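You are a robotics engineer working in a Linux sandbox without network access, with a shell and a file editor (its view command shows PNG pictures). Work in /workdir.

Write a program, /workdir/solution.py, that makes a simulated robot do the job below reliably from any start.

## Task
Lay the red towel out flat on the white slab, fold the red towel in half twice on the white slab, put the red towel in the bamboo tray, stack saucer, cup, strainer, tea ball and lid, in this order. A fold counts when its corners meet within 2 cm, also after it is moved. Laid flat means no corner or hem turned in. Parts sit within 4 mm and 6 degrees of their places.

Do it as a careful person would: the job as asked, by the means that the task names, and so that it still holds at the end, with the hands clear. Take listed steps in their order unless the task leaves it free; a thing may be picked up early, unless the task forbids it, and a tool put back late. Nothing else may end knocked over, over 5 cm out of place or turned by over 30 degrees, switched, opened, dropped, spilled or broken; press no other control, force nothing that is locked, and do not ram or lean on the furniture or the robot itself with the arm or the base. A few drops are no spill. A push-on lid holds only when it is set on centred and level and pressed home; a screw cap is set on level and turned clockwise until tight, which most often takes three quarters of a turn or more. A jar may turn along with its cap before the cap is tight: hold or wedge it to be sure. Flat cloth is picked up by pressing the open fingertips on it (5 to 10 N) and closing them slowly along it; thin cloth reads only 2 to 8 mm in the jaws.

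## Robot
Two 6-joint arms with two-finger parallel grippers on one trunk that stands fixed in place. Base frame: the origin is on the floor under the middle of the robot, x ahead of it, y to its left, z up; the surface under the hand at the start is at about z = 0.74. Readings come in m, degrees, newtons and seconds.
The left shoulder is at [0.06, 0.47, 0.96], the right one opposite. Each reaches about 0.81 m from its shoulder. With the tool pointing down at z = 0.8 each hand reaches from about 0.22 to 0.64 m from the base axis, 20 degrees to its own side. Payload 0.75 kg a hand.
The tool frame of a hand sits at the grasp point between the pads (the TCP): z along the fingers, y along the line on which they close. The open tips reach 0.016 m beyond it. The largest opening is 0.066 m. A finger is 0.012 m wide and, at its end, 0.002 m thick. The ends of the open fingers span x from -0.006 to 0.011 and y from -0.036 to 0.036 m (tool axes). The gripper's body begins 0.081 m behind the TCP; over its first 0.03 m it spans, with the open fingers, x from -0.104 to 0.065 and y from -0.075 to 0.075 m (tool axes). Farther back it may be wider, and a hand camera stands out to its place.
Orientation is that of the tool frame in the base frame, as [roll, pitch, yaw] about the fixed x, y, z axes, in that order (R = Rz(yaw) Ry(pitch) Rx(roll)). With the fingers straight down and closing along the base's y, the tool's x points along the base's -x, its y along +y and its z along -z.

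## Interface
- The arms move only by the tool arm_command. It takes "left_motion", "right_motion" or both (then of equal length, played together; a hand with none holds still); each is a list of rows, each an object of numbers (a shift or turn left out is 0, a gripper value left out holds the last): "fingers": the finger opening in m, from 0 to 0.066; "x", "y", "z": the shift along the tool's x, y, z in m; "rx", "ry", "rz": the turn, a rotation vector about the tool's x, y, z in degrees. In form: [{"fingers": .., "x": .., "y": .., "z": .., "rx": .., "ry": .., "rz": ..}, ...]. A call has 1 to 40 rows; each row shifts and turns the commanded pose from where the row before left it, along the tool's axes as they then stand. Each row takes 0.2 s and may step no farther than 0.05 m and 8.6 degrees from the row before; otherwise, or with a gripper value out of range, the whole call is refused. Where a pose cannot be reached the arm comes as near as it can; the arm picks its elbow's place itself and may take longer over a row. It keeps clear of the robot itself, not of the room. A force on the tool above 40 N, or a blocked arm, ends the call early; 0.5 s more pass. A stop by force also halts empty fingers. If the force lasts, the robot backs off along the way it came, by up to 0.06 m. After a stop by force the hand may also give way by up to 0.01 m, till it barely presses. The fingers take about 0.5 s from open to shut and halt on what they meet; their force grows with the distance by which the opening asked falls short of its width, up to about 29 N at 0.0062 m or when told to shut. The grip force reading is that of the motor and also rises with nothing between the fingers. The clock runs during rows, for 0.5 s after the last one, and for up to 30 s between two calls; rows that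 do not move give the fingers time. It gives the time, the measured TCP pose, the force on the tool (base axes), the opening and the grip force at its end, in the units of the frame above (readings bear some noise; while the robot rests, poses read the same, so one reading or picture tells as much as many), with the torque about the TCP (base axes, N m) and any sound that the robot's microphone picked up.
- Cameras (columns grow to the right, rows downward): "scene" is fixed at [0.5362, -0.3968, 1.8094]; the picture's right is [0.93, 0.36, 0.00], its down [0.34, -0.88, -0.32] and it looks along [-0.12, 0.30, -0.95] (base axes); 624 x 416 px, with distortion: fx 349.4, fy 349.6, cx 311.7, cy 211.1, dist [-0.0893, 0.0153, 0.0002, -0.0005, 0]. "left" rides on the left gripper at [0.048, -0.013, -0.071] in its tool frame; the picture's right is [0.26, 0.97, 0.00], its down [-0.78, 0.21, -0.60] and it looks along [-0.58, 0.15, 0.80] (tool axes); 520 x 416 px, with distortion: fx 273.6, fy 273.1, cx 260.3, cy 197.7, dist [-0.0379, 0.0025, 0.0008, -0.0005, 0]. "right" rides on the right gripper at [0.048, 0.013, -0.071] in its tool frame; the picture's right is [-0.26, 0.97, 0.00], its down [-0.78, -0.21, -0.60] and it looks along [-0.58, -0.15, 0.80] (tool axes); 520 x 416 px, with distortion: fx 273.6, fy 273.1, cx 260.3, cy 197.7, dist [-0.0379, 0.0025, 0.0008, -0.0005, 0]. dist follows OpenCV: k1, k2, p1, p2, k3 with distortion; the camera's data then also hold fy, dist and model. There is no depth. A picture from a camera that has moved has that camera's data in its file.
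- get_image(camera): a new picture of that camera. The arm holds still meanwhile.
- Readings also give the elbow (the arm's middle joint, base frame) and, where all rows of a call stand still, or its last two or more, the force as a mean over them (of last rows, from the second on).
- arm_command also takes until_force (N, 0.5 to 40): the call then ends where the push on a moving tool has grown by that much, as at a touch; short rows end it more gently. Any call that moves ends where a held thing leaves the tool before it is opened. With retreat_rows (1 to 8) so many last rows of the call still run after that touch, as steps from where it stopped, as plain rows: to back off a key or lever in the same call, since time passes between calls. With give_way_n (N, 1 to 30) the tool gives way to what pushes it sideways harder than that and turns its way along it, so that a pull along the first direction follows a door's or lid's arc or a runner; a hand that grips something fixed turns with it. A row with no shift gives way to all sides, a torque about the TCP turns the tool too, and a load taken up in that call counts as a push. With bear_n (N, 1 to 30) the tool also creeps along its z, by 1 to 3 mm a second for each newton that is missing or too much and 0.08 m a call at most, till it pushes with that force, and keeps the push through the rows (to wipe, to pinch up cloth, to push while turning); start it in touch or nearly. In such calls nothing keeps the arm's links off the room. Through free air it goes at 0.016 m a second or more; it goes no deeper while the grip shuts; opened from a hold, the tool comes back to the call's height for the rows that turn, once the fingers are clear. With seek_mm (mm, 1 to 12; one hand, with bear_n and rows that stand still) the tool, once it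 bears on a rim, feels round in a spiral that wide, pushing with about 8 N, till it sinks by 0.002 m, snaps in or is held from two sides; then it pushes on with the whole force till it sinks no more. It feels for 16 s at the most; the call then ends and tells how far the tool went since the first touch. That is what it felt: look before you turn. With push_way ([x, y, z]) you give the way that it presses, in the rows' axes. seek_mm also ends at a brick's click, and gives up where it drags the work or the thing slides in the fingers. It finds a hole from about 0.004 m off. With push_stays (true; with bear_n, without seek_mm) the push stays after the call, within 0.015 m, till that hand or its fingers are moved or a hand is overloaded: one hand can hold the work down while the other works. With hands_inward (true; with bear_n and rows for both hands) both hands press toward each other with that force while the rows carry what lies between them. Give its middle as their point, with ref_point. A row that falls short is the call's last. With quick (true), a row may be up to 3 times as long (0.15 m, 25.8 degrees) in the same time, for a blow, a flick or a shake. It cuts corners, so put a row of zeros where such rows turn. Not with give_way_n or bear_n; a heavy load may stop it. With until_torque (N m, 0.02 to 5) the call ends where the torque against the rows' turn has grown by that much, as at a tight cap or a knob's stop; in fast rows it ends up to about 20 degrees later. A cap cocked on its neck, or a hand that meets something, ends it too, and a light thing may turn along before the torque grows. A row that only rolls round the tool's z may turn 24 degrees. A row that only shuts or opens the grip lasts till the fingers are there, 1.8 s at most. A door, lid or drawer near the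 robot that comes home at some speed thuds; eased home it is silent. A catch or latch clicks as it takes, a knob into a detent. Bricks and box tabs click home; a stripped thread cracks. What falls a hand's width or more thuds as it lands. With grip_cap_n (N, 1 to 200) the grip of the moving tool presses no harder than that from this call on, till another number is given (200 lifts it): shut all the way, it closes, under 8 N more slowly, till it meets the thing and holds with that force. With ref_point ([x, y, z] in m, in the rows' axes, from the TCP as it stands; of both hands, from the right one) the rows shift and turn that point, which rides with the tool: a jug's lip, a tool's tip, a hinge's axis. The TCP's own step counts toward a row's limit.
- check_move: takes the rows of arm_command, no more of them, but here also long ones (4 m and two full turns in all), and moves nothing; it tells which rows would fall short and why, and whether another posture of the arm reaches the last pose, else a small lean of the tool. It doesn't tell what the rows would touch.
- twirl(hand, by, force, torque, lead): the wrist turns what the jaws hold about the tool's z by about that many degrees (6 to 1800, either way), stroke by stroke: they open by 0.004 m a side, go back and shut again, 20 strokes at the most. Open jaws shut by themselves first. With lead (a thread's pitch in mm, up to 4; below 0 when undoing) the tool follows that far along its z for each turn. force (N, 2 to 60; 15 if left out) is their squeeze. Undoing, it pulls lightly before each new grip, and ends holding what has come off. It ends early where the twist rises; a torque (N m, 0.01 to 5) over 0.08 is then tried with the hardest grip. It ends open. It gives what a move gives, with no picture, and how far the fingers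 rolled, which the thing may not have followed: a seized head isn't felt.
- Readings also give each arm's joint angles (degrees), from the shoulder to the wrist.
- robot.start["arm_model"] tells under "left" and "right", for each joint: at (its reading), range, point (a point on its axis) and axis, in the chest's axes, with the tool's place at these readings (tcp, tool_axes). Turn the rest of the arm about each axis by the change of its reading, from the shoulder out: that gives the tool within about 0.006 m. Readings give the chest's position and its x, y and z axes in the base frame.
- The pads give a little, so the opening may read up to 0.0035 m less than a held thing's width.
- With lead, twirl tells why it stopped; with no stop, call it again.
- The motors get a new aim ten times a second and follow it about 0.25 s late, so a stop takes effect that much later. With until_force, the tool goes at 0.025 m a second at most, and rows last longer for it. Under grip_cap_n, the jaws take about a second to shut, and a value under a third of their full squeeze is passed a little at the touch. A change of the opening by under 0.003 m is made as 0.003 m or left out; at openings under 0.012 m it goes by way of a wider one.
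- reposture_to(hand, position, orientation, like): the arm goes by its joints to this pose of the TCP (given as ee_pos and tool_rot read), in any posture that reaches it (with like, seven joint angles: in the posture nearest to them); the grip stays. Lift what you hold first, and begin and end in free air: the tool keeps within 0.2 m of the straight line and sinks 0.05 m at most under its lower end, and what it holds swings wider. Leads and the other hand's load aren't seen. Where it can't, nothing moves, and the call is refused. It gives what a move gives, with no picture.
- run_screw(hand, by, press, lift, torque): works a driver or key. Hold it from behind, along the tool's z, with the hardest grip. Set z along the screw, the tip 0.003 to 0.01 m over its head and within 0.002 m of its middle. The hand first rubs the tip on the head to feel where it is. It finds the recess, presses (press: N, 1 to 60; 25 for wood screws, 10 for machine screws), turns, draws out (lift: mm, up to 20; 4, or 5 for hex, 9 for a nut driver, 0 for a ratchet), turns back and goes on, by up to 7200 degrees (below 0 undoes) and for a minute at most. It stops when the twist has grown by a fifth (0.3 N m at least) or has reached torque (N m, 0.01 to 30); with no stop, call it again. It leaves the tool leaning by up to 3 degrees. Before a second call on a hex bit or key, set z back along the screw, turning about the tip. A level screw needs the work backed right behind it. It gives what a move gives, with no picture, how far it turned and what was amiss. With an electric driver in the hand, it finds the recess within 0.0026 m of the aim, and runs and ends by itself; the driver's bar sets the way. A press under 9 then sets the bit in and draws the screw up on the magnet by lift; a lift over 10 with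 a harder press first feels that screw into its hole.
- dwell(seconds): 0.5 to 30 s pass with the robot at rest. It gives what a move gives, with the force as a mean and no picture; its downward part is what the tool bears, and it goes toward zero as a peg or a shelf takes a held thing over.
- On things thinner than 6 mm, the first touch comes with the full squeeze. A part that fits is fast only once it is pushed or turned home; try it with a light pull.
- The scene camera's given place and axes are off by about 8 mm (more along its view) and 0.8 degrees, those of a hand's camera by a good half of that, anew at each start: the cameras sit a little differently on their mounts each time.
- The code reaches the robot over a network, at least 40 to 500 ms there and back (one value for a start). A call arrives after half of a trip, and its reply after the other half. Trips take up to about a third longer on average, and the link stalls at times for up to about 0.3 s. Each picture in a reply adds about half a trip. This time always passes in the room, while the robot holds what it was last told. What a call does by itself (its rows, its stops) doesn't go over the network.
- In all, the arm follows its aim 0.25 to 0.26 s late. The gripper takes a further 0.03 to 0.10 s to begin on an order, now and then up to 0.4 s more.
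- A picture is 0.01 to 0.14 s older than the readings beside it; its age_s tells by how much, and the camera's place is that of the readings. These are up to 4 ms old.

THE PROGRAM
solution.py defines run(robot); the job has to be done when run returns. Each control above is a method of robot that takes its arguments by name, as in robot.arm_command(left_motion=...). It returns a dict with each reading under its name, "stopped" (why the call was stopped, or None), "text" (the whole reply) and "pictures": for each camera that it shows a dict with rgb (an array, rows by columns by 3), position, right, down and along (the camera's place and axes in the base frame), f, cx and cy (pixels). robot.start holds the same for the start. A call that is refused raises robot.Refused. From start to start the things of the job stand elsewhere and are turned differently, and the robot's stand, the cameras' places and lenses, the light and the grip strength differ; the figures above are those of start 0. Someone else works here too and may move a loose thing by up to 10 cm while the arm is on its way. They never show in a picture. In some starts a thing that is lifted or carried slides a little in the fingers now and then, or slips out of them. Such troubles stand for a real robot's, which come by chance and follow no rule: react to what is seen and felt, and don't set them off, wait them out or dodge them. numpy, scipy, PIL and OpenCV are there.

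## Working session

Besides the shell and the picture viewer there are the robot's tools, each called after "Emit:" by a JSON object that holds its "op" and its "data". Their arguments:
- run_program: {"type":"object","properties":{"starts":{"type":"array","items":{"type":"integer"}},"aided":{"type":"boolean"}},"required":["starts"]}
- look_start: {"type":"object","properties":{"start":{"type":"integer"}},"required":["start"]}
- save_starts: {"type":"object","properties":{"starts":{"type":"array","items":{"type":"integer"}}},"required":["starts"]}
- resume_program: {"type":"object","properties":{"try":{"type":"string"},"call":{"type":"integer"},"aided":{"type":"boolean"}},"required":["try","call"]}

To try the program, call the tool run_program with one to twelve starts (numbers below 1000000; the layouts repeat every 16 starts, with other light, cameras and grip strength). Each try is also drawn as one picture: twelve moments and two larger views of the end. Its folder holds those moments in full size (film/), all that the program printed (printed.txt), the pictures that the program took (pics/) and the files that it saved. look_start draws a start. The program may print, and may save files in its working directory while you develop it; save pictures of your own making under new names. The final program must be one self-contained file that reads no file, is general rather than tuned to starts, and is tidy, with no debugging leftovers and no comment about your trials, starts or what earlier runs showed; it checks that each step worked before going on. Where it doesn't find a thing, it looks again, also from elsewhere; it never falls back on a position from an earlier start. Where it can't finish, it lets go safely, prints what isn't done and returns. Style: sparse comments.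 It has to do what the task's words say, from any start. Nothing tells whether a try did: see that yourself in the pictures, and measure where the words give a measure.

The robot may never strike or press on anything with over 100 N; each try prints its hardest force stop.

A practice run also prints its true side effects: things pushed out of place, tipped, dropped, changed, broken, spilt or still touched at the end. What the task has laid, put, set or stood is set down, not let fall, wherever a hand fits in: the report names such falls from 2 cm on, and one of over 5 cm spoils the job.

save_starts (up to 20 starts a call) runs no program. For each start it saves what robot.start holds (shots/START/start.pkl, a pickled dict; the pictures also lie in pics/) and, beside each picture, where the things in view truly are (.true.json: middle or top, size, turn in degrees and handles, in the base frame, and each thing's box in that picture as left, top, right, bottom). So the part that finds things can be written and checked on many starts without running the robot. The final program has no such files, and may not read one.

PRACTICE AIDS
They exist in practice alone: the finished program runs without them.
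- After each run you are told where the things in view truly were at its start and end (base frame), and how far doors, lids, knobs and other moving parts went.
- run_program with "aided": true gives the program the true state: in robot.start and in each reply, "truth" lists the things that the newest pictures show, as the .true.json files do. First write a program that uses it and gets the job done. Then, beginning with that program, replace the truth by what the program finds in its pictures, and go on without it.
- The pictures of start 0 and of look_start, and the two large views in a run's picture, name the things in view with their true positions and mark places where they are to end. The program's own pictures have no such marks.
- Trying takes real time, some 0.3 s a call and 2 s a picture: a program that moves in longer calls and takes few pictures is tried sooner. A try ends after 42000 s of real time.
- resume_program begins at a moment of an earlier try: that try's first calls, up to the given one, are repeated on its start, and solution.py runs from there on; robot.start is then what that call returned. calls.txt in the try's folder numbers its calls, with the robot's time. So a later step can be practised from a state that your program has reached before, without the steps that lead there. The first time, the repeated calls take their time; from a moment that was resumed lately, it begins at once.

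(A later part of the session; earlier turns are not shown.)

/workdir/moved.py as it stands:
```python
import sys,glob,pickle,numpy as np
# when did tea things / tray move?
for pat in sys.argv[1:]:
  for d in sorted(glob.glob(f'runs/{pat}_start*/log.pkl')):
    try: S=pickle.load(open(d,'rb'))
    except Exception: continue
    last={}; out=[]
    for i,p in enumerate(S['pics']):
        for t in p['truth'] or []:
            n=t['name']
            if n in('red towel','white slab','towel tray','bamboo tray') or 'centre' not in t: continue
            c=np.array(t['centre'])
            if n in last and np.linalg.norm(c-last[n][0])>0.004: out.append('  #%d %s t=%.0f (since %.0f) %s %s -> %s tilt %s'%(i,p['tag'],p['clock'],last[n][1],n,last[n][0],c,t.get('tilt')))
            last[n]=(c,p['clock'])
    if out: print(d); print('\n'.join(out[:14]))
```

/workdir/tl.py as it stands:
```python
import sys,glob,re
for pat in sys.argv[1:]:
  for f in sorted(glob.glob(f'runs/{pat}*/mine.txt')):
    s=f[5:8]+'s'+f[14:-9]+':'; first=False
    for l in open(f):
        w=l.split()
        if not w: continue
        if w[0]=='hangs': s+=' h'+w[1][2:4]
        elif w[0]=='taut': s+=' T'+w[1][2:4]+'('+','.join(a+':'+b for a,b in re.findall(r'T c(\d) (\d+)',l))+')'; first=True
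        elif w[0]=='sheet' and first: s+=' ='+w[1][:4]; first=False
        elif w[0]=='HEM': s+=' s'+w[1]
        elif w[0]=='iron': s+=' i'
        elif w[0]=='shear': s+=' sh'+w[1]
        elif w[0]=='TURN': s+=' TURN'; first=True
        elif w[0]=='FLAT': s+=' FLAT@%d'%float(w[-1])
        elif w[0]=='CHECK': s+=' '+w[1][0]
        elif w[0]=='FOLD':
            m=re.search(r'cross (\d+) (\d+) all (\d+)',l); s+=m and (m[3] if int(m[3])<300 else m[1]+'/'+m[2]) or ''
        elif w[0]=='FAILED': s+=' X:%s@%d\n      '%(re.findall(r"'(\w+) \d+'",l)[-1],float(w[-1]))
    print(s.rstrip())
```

View /workdir/v/m.png

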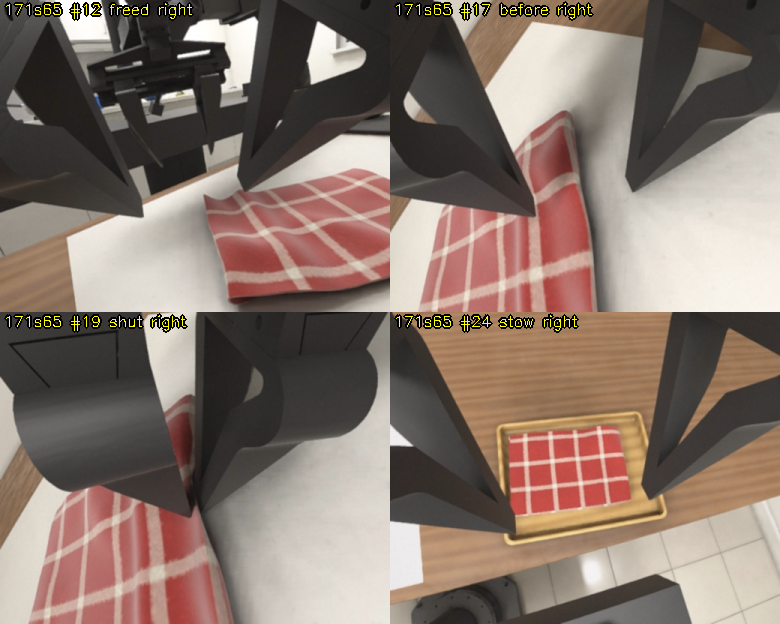

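```bash
cd /workdir
for f in runs/166_start*/mine.txt; do awk -v f=${f:14:2} '/^FAILED/{s=($0~/second_fold|first_fold/)?1:0} /^TURN/{t=1; printf "%s %s:", f, s?"STRIP":"     "; s=0} t&&/^pinched/{printf " [%s %s]", $(NF-1),$NF} t&&/^hang/{printf " hang %s %s |",$(NF-1),$NF} t&&/sheet/{print " ->",$2; t=0} t&&/FAILED/{print " fail"; t=0}' $f; done; python3 tl.py 166 | cut -c1-420
```

```text
56 STRIP: [0.0029 0.0024] hang 0.0022 0.0024 | -> 0.612
57 STRIP: [0.0044 0.0022] hang 0.0042 0.0022 | -> 0.542
58      : [0.0046 0.0024] hang 0.0043 0.0024 | -> 0.885
59      : [0.0022 0.0022] hang 0.0022 0.0022 | -> 0.898
60 STRIP: [0.0048 0.0037] hang 0.0046 0.0035 | -> 0.356
61      : [0.0024 0.0022] hang 0.002 0.002 | -> 0.898
62      : [0.0023 0.0023] hang 0.0023 0.0023 | -> 0.846
62      : [0.0023 0.0023] hang 0.0023 0.0023 | -> 0.913
62      : [0.0023 0.0023] hang 0.0023 0.0023 | -> 0.903
63 STRIP: [0.0053 0.0023] [0.0048 0.0032] hang 0.0048 0.003 | -> 0.361
64      : [0.0022 0.002] hang 0.0022 0.002 | -> 0.841
64 STRIP: [0.0022 0.0022] hang 0.0022 0.0022 | -> 0.903
65 STRIP: [0.0046 0.0021] hang 0.0042 0.0021 | -> 0.586
66 STRIP: [0.0036 0.002] hang 0.0034 0.002 | -> 0.464
71      : [0.0026 0.0022] hang 0.0026 0.0022 | -> 0.895
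166s56: h45 T42(0:15,2:13) T32(3:20,2:14) =0.82 s6 s6 s6 s1 s2 i i sh1(4) FLAT@380 T24/5 X:second_fold@457
       TURN =0.61 s6 X:flatten@566
       X:put_towel_away@570
166s57: h45 T41(0:2,2:19) T29(0:3,1:14) =0.44 X:flatten@146
       h45 T42(3:3,1:32) T31(3:5,2:20) =0.74 s6 s6 s1 s6 s6 s1 i s1 i i sh-7(-6) sh-2(-0) FLAT@473 T7/6 X:second_fold@541
       TURN =0.54 X:flatten@604
       X:put_towel_away@606
166s58: h38 T36(1:97,0:28) h43 T38(2:28,0:27) h36 T38(2:28,0:23) h42 T42(2:29,0:22) T34(2:23,3:28) =0.67 s6 s1 s6 s6 s2 i s0 i s1 TURN =0.88 s6 s2 i i sh1(3) FLAT@675 T7/4 X:second_fold@746
       X:put_towel_away@754
166s59: h45 T43(0:27,2:17) T30(3:34,2:17) =0.71 s6 s4 s1 s3 TURN =0.89 s6 s2 i s2 i i sh8(6) sh4(2) sh1(-2) FLAT@523 T3/4 X:second_fold@592
       X:put_towel_away@600
166s60: h30 h44 T43(2:24,0:25) T33(2:23,3:24) =0.82 s6 s1 i i sh5(5) sh1(2) FLAT@338 T2/5 X:second_fold@407
       TURN =0.35 X:flatten@471
       h43 T43(1:26,3:26) T32(2:21,3:26) =0.90 s6 i i sh3(4) FLAT@672 T5/5 X:second_fold@739
       X:put_towel_away@747
166s61: h23 h45 T41(2:38,0:10) T32(2:54,3:35) =0.63 X:flatten@253
       h42 T37(2:17,0:23) h41 T39(2:16,0:27) h44 T40(2:5,0:25) X:draw@466
       =0.59 h32 T25(0:31,1:47) h42 T43(0:30,2:17) T32(3:16,2:16) =0.84 s6 s1 s3 s2 s3 TURN =0.89 s6 s2 i i sh-6(-8) sh-1(-4) FLAT@1050 T8/5 F124 X:folded@1186
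       X:put_towel_away@1189
166s62: h36 T40(0:29,2:20) h44 T42(0:19,2:20) T32(3:17,2:20) =0.94 s3 s1 TURN =0.84 s6 s2 i s2 i TURN =0.91 s6 s2 s3 TURN =0.90 s6 s2 s2 i i sh-4(-4) sh-1(-2) FLAT@687 T6/9 T21 F23 X:folded@842
       X:put_towel_away@846
166s63: h22 h45 T43(2:20,0:22) T34(1:3,0:21) =0.99 i s2 i s1 i i sh6(5) sh3(3) FLAT@385 T12/12 X:second_fold@466
       TURN =0.36 X:flatten@555
       X:take@612
       X:put_towel_away@617
166s64: h45 T43(0:26,2:29) T29(3:14,2:29) =0.78 s6 s2 s3 s3 TURN =0.84 s6 s6 s2 i s2 i i sh-1(-0) FLAT@436 F7/4 X:folded@465
       TURN =0.90 s6 s1 i i sh-4(-2) sh-0(1) FLAT@597 T3/3 X:second_fold@676
       X:put_towel_away@684
166s65: h44 T40(3:21,1:22) h45 T42(3:26,1:22) T31(3:26,2:8) =0.69 s6 s1 s1 s4 i i sh-3(-2) FLAT@330 T3/4 X:second_fold@396
       TURN =0.58 s6 s6 s1 s6 s2 s0 s1 i s0 i i sh-7(-5) sh-5(-3) sh-2(0) FLAT@703 T2/2 F59 X:folded@812
       X:put_towel_away@814
166s66: h45 T43(2:11,0:27) T31(1:29,0:28) =0.87 s4 i i sh1(5) FLAT@255 F16/13 X:folded@287
       TURN =0.46 X:flatten@334
       X:take@406
       h45 T36(2:16,0:18) h34 T40(2:16,0:16) T33(2:16,3:26) =0.40 X:flatten@596
       X:put_towel_away@599
166s71: h43 T42(2:9,0:17) T30(2:10,3:20) =0.86 s6 s2 i s1 i i sh-2(7) s1 i s2 i TURN =0.89 s6 i i sh-3(-1) FLAT@480 T14/13 X:second_fold@556
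       X:put_towel_away@564
       X:locate@676
       X:locate@755
       X:locate@834
```

```bash
cd /workdir && cat bl.py; python3 bl.py 161 165 166 | cut -c1-200; python3 moved.py 161 165 166 2>&1 | cut -c1-200 | head -30; grep -H "SLIP 0" runs/16[156]_start*/mine.txt | cut -c1-100
```

```text
import pickle,sys,glob,numpy as np
for pat in sys.argv[1:]:
  for f in sorted(glob.glob(f'runs/{pat}*/log.pkl')):
    D=pickle.load(open(f,'rb')); S=None; s=f[5:-8]+':'; last=None
    for d in D['pics']:
        T={t['name']:t for t in d['truth'] or []}
        S=T.get('tea strainer',S)
        b=T.get('pressed tea ball')
        if b and S:
            e=(np.array(b['centre'])-S['centre'])*1000
            if np.hypot(*e[:2])<15 and e[2]<40:
                k='%s t%d S%s'%(e.round().astype(int).tolist(),b['tilt'],(np.array(S['centre'][:2])*1000).round().astype(int).tolist())
                if k!=last: s+=' | %s@%d %s'%(d['tag'],d['clock'],k)
                last=k
    print(s)
161_start32: | place@1248 [4, 0, 39] t28 S[318, 259] | down@1251 [3, 0, 9] t27 S[318, 259] | inspect@1257 [1, 1, -7] t25 S[319, 260] | down@1279 [1, 2, -7] t34 S[319, 259] | inspect@1283 [-1, 1, -7] t
161_start33: | place@1218 [1, 0, 40] t26 S[306, 365] | down@1223 [1, 1, 13] t25 S[306, 365] | inspect@1229 [1, 0, -7] t25 S[306, 366]
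161_start34: | down@1186 [1, 1, 7] t32 S[315, 348] | inspect@1193 [-2, 3, -7] t25 S[316, 348] | down@1216 [-1, 3, -7] t24 S[315, 348] | inspect@1221 [-2, 3, -7] t25 S[315, 348]
161_start35: | down@1149 [1, 0, 9] t26 S[345, 300] | inspect@1156 [1, -1, -7] t25 S[344, 300] | down@1187 [2, -1, -7] t28 S[345, 300] | inspect@1194 [0, -1, -8] t25 S[345, 300]
161_start36: | place@1297 [-1, 0, 40] t32 S[302, 361] | down@1302 [1, 0, 11] t31 S[302, 361] | inspect@1308 [-1, 4, -7] t25 S[302, 360] | down@1338 [0, 1, -8] t33 S[301, 360] | inspect@1343 [-1, 3, -7
161_start37: | place@1314 [1, 3, 40] t26 S[368, 244] | down@1321 [2, 0, 9] t26 S[368, 244] | inspect@1328 [2, 0, -7] t25 S[368, 244] | down@1356 [4, -1, -7] t34 S[367, 245] | inspect@1361 [1, 0, -8] t
161_start38:
161_start39: | down@1140 [5, 0, 8] t27 S[678, 281] | inspect@1148 [2, -5, -6] t136 S[679, 283] | inspect@1150 [3, -6, -7] t137 S[679, 283] | down@1167 [3, -6, -8] t137 S[681, 282] | inspect@1172 [4, -
161_start40: | down@947 [2, 0, 9] t26 S[426, 219] | inspect@954 [0, 0, -7] t25 S[427, 219]
161_start41: | down@1425 [1, 0, 8] t25 S[303, 278] | inspect@1430 [0, 0, -7] t25 S[304, 278]
161_start42: | down@899 [1, 0, 10] t25 S[283, 248] | inspect@905 [1, 0, -7] t25 S[283, 248] | down@945 [1, 0, -7] t25 S[282, 248]
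161_start43: | down@1497 [1, 0, 8] t33 S[382, 340] | inspect@1503 [0, 2, -7] t25 S[382, 340] | down@1526 [1, 3, -7] t34 S[382, 340] | inspect@1531 [-1, 3, -7] t25 S[382, 340]
165_start44: | down@1180 [1, 0, 12] t32 S[302, 357] | inspect@1185 [0, 0, -8] t32 S[302, 357] | inspect@1214 [-1, 3, -7] t25 S[302, 357]
165_start45: | down@993 [0, 0, 12] t27 S[342, 299] | inspect@999 [-1, 0, -7] t25 S[342, 299] | down@1023 [0, 0, -7] t26 S[341, 299] | inspect@1029 [-1, 0, -8] t25 S[341, 299]
165_start46: | down@1159 [1, -1, 13] t25 S[312, 286] | inspect@1164 [0, -1, -7] t25 S[312, 286] | down@1187 [1, -2, -7] t27 S[312, 286] | inspect@1191 [0, -1, -7] t25 S[312, 286]
165_start47: | down@773 [2, 0, 13] t25 S[392, 292] | inspect@780 [0, -2, -7] t25 S[392, 293] | inspect@798 [0, -1, -7] t25 S[392, 293] | down@808 [-1, 0, -7] t25 S[392, 292] | inspect@814 [-2, 0, -8] 
165_start48: | place@1109 [0, 1, 38] t24 S[319, 258] | down@1120 [2, -1, 9] t24 S[318, 259] | inspect@1128 [2, -2, -8] t32 S[318, 259] | inspect@1142 [2, 1, -7] t25 S[318, 259] | down@1151 [2, 1, -7] 
165_start49: | down@729 [1, 1, 12] t32 S[305, 364] | inspect@736 [-2, 4, -7] t25 S[306, 364] | down@757 [0, 4, -7] t33 S[305, 364] | inspect@761 [-2, 4, -7] t25 S[305, 364]
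165_start50: | down@1101 [1, -3, 14] t27 S[314, 349] | inspect@1108 [0, -1, -7] t25 S[314, 348] | down@1131 [-1, -1, -8] t26 S[314, 348] | inspect@1136 [0, -1, -7] t25 S[313, 348]
165_start51: | down@536 [2, -1, 12] t26 S[343, 299] | inspect@542 [3, 0, -7] t25 S[343, 299] | down@573 [3, 0, -8] t25 S[345, 297] | inspect@578 [2, 6, -7] t33 S[344, 299] | place@588 [2, 4, -7] t25 S
165_start52: | down@863 [1, -1, 13] t25 S[302, 361] | inspect@869 [-1, -1, -7] t25 S[302, 361] | down@895 [0, -1, -7] t24 S[301, 361] | inspect@900 [-1, -1, -7] t25 S[301, 361]
165_start53: | down@1123 [1, -2, 11] t25 S[367, 245] | inspect@1129 [1, 0, -7] t25 S[367, 244] | down@1168 [3, 0, -7] t34 S[366, 244] | inspect@1173 [0, 0, -7] t25 S[366, 244]
165_start54: | place@645 [3, 2, 40] t25 S[324, 244] | down@651 [1, -2, 11] t25 S[324, 244] | inspect@657 [2, -1, -7] t25 S[323, 244] | inspect@676 [0, -1, -7] t25 S[324, 244] | down@682 [1, -4, -9] t3
165_start55: | place@1115 [-1, -1, 40] t30 S[679, 282] | down@1126 [0, 0, 10] t30 S[679, 283] | inspect@1133 [-2, -1, -7] t34 S[678, 283] | inspect@1136 [-5, -2, -7] t25 S[678, 283] | down@1162 [-6, -
166_start56: | down@771 [2, 1, 11] t25 S[425, 221] | inspect@778 [0, 0, -7] t25 S[425, 222] | down@805 [-1, -1, -7] t25 S[425, 222] | inspect@810 [-1, 0, -7] t25 S[425, 222]
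166_start57: | down@764 [2, -1, 8] t32 S[305, 279] | inspect@770 [1, -4, -7] t25 S[305, 279] | down@792 [2, -4, -7] t25 S[303, 279] | inspect@796 [1, -4, -7] t25 S[303, 279]
166_start58: | down@917 [1, -2, 14] t25 S[273, 247] | inspect@923 [1, -2, -7] t25 S[273, 247] | down@955 [1, -2, -7] t25 S[273, 246] | inspect@961 [1, -1, -7] t25 S[273, 245]
166_start59: | down@765 [2, 0, 10] t25 S[382, 342] | inspect@772 [3, 0, -7] t25 S[382, 342]
166_start60: | down@905 [0, 0, 11] t26 S[305, 357] | inspect@911 [1, 0, -7] t25 S[304, 357] | inspect@940 [-1, 0, -7] t25 S[305, 357]
166_start61: | down@1402 [1, -1, 13] t26 S[345, 299] | inspect@1408 [0, -1, -7] t25 S[346, 299] | down@1436 [0, -1, -7] t25 S[344, 298] | inspect@1442 [0, 0, -8] t25 S[344, 298]
166_start62: | down@1018 [2, -2, 14] t25 S[310, 285] | inspect@1024 [1, -1, -7] t25 S[310, 285] | down@1046 [4, -1, -7] t34 S[309, 285] | inspect@1051 [1, 0, -7] t25 S[309, 285]
166_start63: | down@779 [1, -1, 12] t33 S[391, 292] | inspect@786 [0, 1, -7] t25 S[391, 292] | inspect@813 [0, 1, -8] t25 S[391, 292]
166_start64: | place@849 [1, -1, 40] t26 S[318, 258] | down@853 [2, 0, 10] t26 S[318, 258] | inspect@859 [-3, 0, -7] t25 S[319, 258] | inspect@879 [-4, 1, -7] t25 S[319, 258] | down@884 [-2, 0, -7] t3
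166_start65: | down@976 [2, 0, 13] t26 S[306, 366] | inspect@982 [2, 0, -7] t25 S[306, 366] | inspect@999 [1, 0, -7] t25 S[306, 366]
166_start66: | down@824 [1, -1, 12] t25 S[315, 347] | inspect@831 [1, 0, -7] t25 S[314, 346] | inspect@850 [1, -1, -7] t25 S[314, 346] | down@859 [1, -1, -7] t25 S[314, 347] | inspect@864 [0, -1, -7] 
166_start71:
runs/161_start32/log.pkl
  #143 inspect t=1138 (since 1128) green tea cup [0.421 0.372 0.783] -> [0.352 0.336 0.907] tilt 0
  #144 place t=1141 (since 1138) green tea cup [0.352 0.336 0.907] -> [0.315 0.259 0.807] tilt 0
  #145 down t=1147 (since 1141) green tea cup [0.315 0.259 0.807] -> [0.318 0.258 0.79 ] tilt 0
  #149 search t=1175 (since 1157) tea strainer [0.634 0.316 0.761] -> [0.634 0.327 0.761] tilt 0
  #154 inspect t=1200 (since 1188) tea strainer [0.634 0.327 0.761] -> [0.344 0.337 0.936] tilt 2
  #155 place t=1202 (since 1200) tea strainer [0.344 0.337 0.936] -> [0.32  0.262 0.848] tilt 0
  #156 down t=1209 (since 1202) tea strainer [0.32  0.262 0.848] -> [0.319 0.258 0.81 ] tilt 0
  #157 inspect t=1214 (since 1209) tea strainer [0.319 0.258 0.81 ] -> [0.318 0.259 0.802] tilt 0
  #160 inspect t=1235 (since 1219) pressed tea ball [0.535 0.277 0.762] -> [0.425 0.372 0.761] tilt 25
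  #162 inspect t=1246 (since 1236) pressed tea ball [0.425 0.372 0.761] -> [0.348 0.337 0.944] tilt 28
  #163 place t=1249 (since 1246) pressed tea ball [0.348 0.337 0.944] -> [0.322 0.259 0.841] tilt 28
  #164 down t=1252 (since 1249) pressed tea ball [0.322 0.259 0.841] -> [0.321 0.259 0.811] tilt 27
  #165 inspect t=1258 (since 1252) pressed tea ball [0.321 0.259 0.811] -> [0.32  0.261 0.795] tilt 25
  #168 inspect t=1271 (since 1262) green cup lid [0.309 0.372 0.766] -> [0.341 0.338 0.939] tilt 2
runs/161_start33/log.pkl
  #150 inspect t=1116 (since 1103) green tea cup [0.402 0.37  0.783] -> [0.315 0.445 0.904] tilt 0
  #151 place t=1120 (since 1116) green tea cup [0.315 0.445 0.904] -> [0.302 0.366 0.807] tilt 1
  #152 down t=1129 (since 1120) green tea cup [0.302 0.366 0.807] -> [0.306 0.364 0.791] tilt 0
  #156 inspect t=1157 (since 1140) tea strainer [0.427 0.254 0.771] -> [0.314 0.445 0.93 ] tilt 1
  #157 place t=1160 (since 1157) tea strainer [0.314 0.445 0.93 ] -> [0.306 0.368 0.852] tilt 1
  #158 down t=1171 (since 1160) tea strainer [0.306 0.368 0.852] -> [0.305 0.366 0.809] tilt 0
  #159 inspect t=1176 (since 1171) tea strainer [0.305 0.366 0.809] -> [0.306 0.365 0.802] tilt 0
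  #162 inspect t=1201 (since 1182) pressed tea ball [0.512 0.27  0.762] -> [0.408 0.371 0.761] tilt 25
  #164 inspect t=1216 (since 1203) pressed tea ball [0.408 0.371 0.761] -> [0.315 0.446 0.949] tilt 25
  #165 place t=1218 (since 1216) pressed tea ball [0.315 0.446 0.949] -> [0.307 0.365 0.842] tilt 26
  #166 down t=1223 (since 1218) pressed tea ball [0.307 0.365 0.842] -> [0.307 0.366 0.815] tilt 25
  #167 inspect t=1230 (since 1223) pressed tea ball [0.307 0.366 0.815] -> [0.307 0.366 0.795] tilt 25
  #170 inspect t=1250 (since 1236) green cup lid [0.548 0.386 0.766] -> [0.313 0.445 0.946] tilt 5
  #171 place t=1253 (since 1250) green cup lid [0.313 0.445 0.946] -> [0.307 0.367 0.851] tilt 5
runs/161_start32/mine.txt:   SLIP 0.0492 [0.6384 0.3181 0.8041]
runs/161_start38/mine.txt:   SLIP 0.0 [0.4549 0.3682 0.7856]
runs/165_start46/mine.txt:   SLIP 0.0487 [0.708  0.2267 0.8015]
runs/165_start48/mine.txt:   SLIP 0.0371 [0.6411 0.3168 0.8085]
runs/165_start49/mine.txt:   SLIP 0.0359 [0.4162 0.2594 0.8154]
runs/166_start66/mine.txt:   SLIP 0.044 [0.4324 0.3055 0.8184]
runs/166_start71/mine.txt:   SLIP 0.0003 [0.3612 0.4329 0.9004]
```

```bash
cd /workdir && for f in runs/16[156]_start*/mine.txt; do awk -v f=${f:5:11} '/^flat t=/{s=1} s&&/^CHECK/{c=$0; getline; print $4,$5,f,c; s=0}' $f; done | sort -n -k1,1 | sed 's/_start/s/; s/CHECK//' | cut -c1-80 | paste - -
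```

```text
379 388 161s34  True [[1, 5, 5, 3], [4, 6, 7, 8]]	379 390 161s37  True [[1, 4, 3, 3], [4, 6, 6, 9]]
381 370 166s56  True [[1, 3, 3, 3], [2, 6, 6, 6]]	384 392 165s50  True [[3, 6, 3, 5], [8, 10, 10, 9]]
385 373 161s40  True [[4, 5, 3, 5], [6, 6, 8, 8]]	385 392 166s57  True [[3, 3, 4, 2], [8, 8, 6, 7]]
386 375 165s46  True [[1, 1, 5, 1], [5, 4, 6, 8]]	386 389 161s41  True [[4, 2, 4, 1], [4, 6, 6, 8]]
386 393 165s54  True [[1, 1, 2, 1], [2, 6, 6, 6]]	387 382 165s48  True [[1, 1, 1, 1], [4, 6, 6, 6]]
387 387 166s60  True [[4, 5, 3, 3], [4, 4, 6, 7]]	387 393 165s50  True [[3, 5, 3, 5], [6, 6, 8, 6]]
387 393 165s55  True [[1, 2, 2, 3], [4, 6, 4, 4]]	388 383 166s64  False [[-3, -1, -1, -4], [2, 6, 4, 4]]
388 387 166s66  False [[1, 1, 1, -3], [11, 11, 10, 14]]	388 389 165s52  True [[3, 5, 3, 3], [6, 6, 8, 8]]
388 390 161s33  True [[5, 5, 5, 5], [8, 8, 10, 10]]	388 392 166s64  True [[1, 3, 5, 1], [4, 4, 5, 4]]
389 382 166s71  True [[-1, -1, -1, -1], [6, 5, 4, 5]]	389 386 166s61  True [[2, 1, 1, 2], [4, 6, 6, 6]]
389 389 161s43  True [[-1, 1, 1, 2], [6, 8, 8, 8]]	389 390 161s32  True [[4, 3, 3, 0], [4, 4, 6, 8]]
389 390 165s48  True [[3, 4, 3, 4], [8, 8, 10, 8]]	390 371 161s40  True [[4, 3, 4, 5], [6, 4, 6, 8]]
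390 378 161s39  False [[1, 2, -1, -3], [8, 10, 10, 10]]	390 383 166s63  True [[1, 1, 1, -2], [6, 4, 6, 6]]
390 389 166s60  True [[4, 5, 3, 5], [4, 4, 6, 6]]	390 390 161s34  True [[4, 7, 3, 5], [6, 4, 6, 8]]
390 393 161s36  True [[3, 5, 3, 5], [8, 12, 10, 8]]	390 393 165s51  True [[4, 4, 4, 3], [9, 8, 10, 8]]
391 383 161s39  True [[1, 1, 3, -1], [8, 6, 6, 6]]	391 387 161s36  True [[2, 1, 1, 1], [12, 12, 12, 11]]
391 390 161s38  True [[5, 3, 5, 6], [10, 10, 10, 10]]	391 391 161s35  True [[6, 3, 5, 3], [8, 8, 6, 8]]
391 391 161s43  True [[4, 3, 3, 1], [10, 8, 8, 6]]	391 393 165s44  True [[3, 3, 3, 1], [4, 4, 4, 4]]
392 387 161s42  True [[-1, 0, -1, 3], [3, 8, 7, 6]]	392 389 166s59  True [[1, 1, 4, 1], [6, 6, 6, 8]]
392 390 161s33  True [[5, 5, 7, 5], [7, 7, 9, 8]]	392 391 166s65  True [[5, 5, 5, 4], [6, 8, 11, 12]]
392 393 166s65  True [[1, 1, -1, 0], [8, 9, 9, 9]]	392 394 165s45  True [[5, 5, 5, 3], [8, 6, 6, 8]]
393 387 166s58  True [[1, 3, 1, 3], [9, 10, 10, 9]]	393 389 166s62  True [[-1, -1, 0, 0], [9, 8, 8, 8]]
393 390 165s49  True [[2, -1, 1, -1], [6, 6, 4, 4]]	393 391 165s47  True [[1, 0, 1, 2], [8, 7, 4, 6]]
393 391 165s52  True [[1, 3, 3, 1], [6, 8, 6, 8]]	393 394 161s41  True [[0, 1, 2, 0], [8, 6, 6, 8]]
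```

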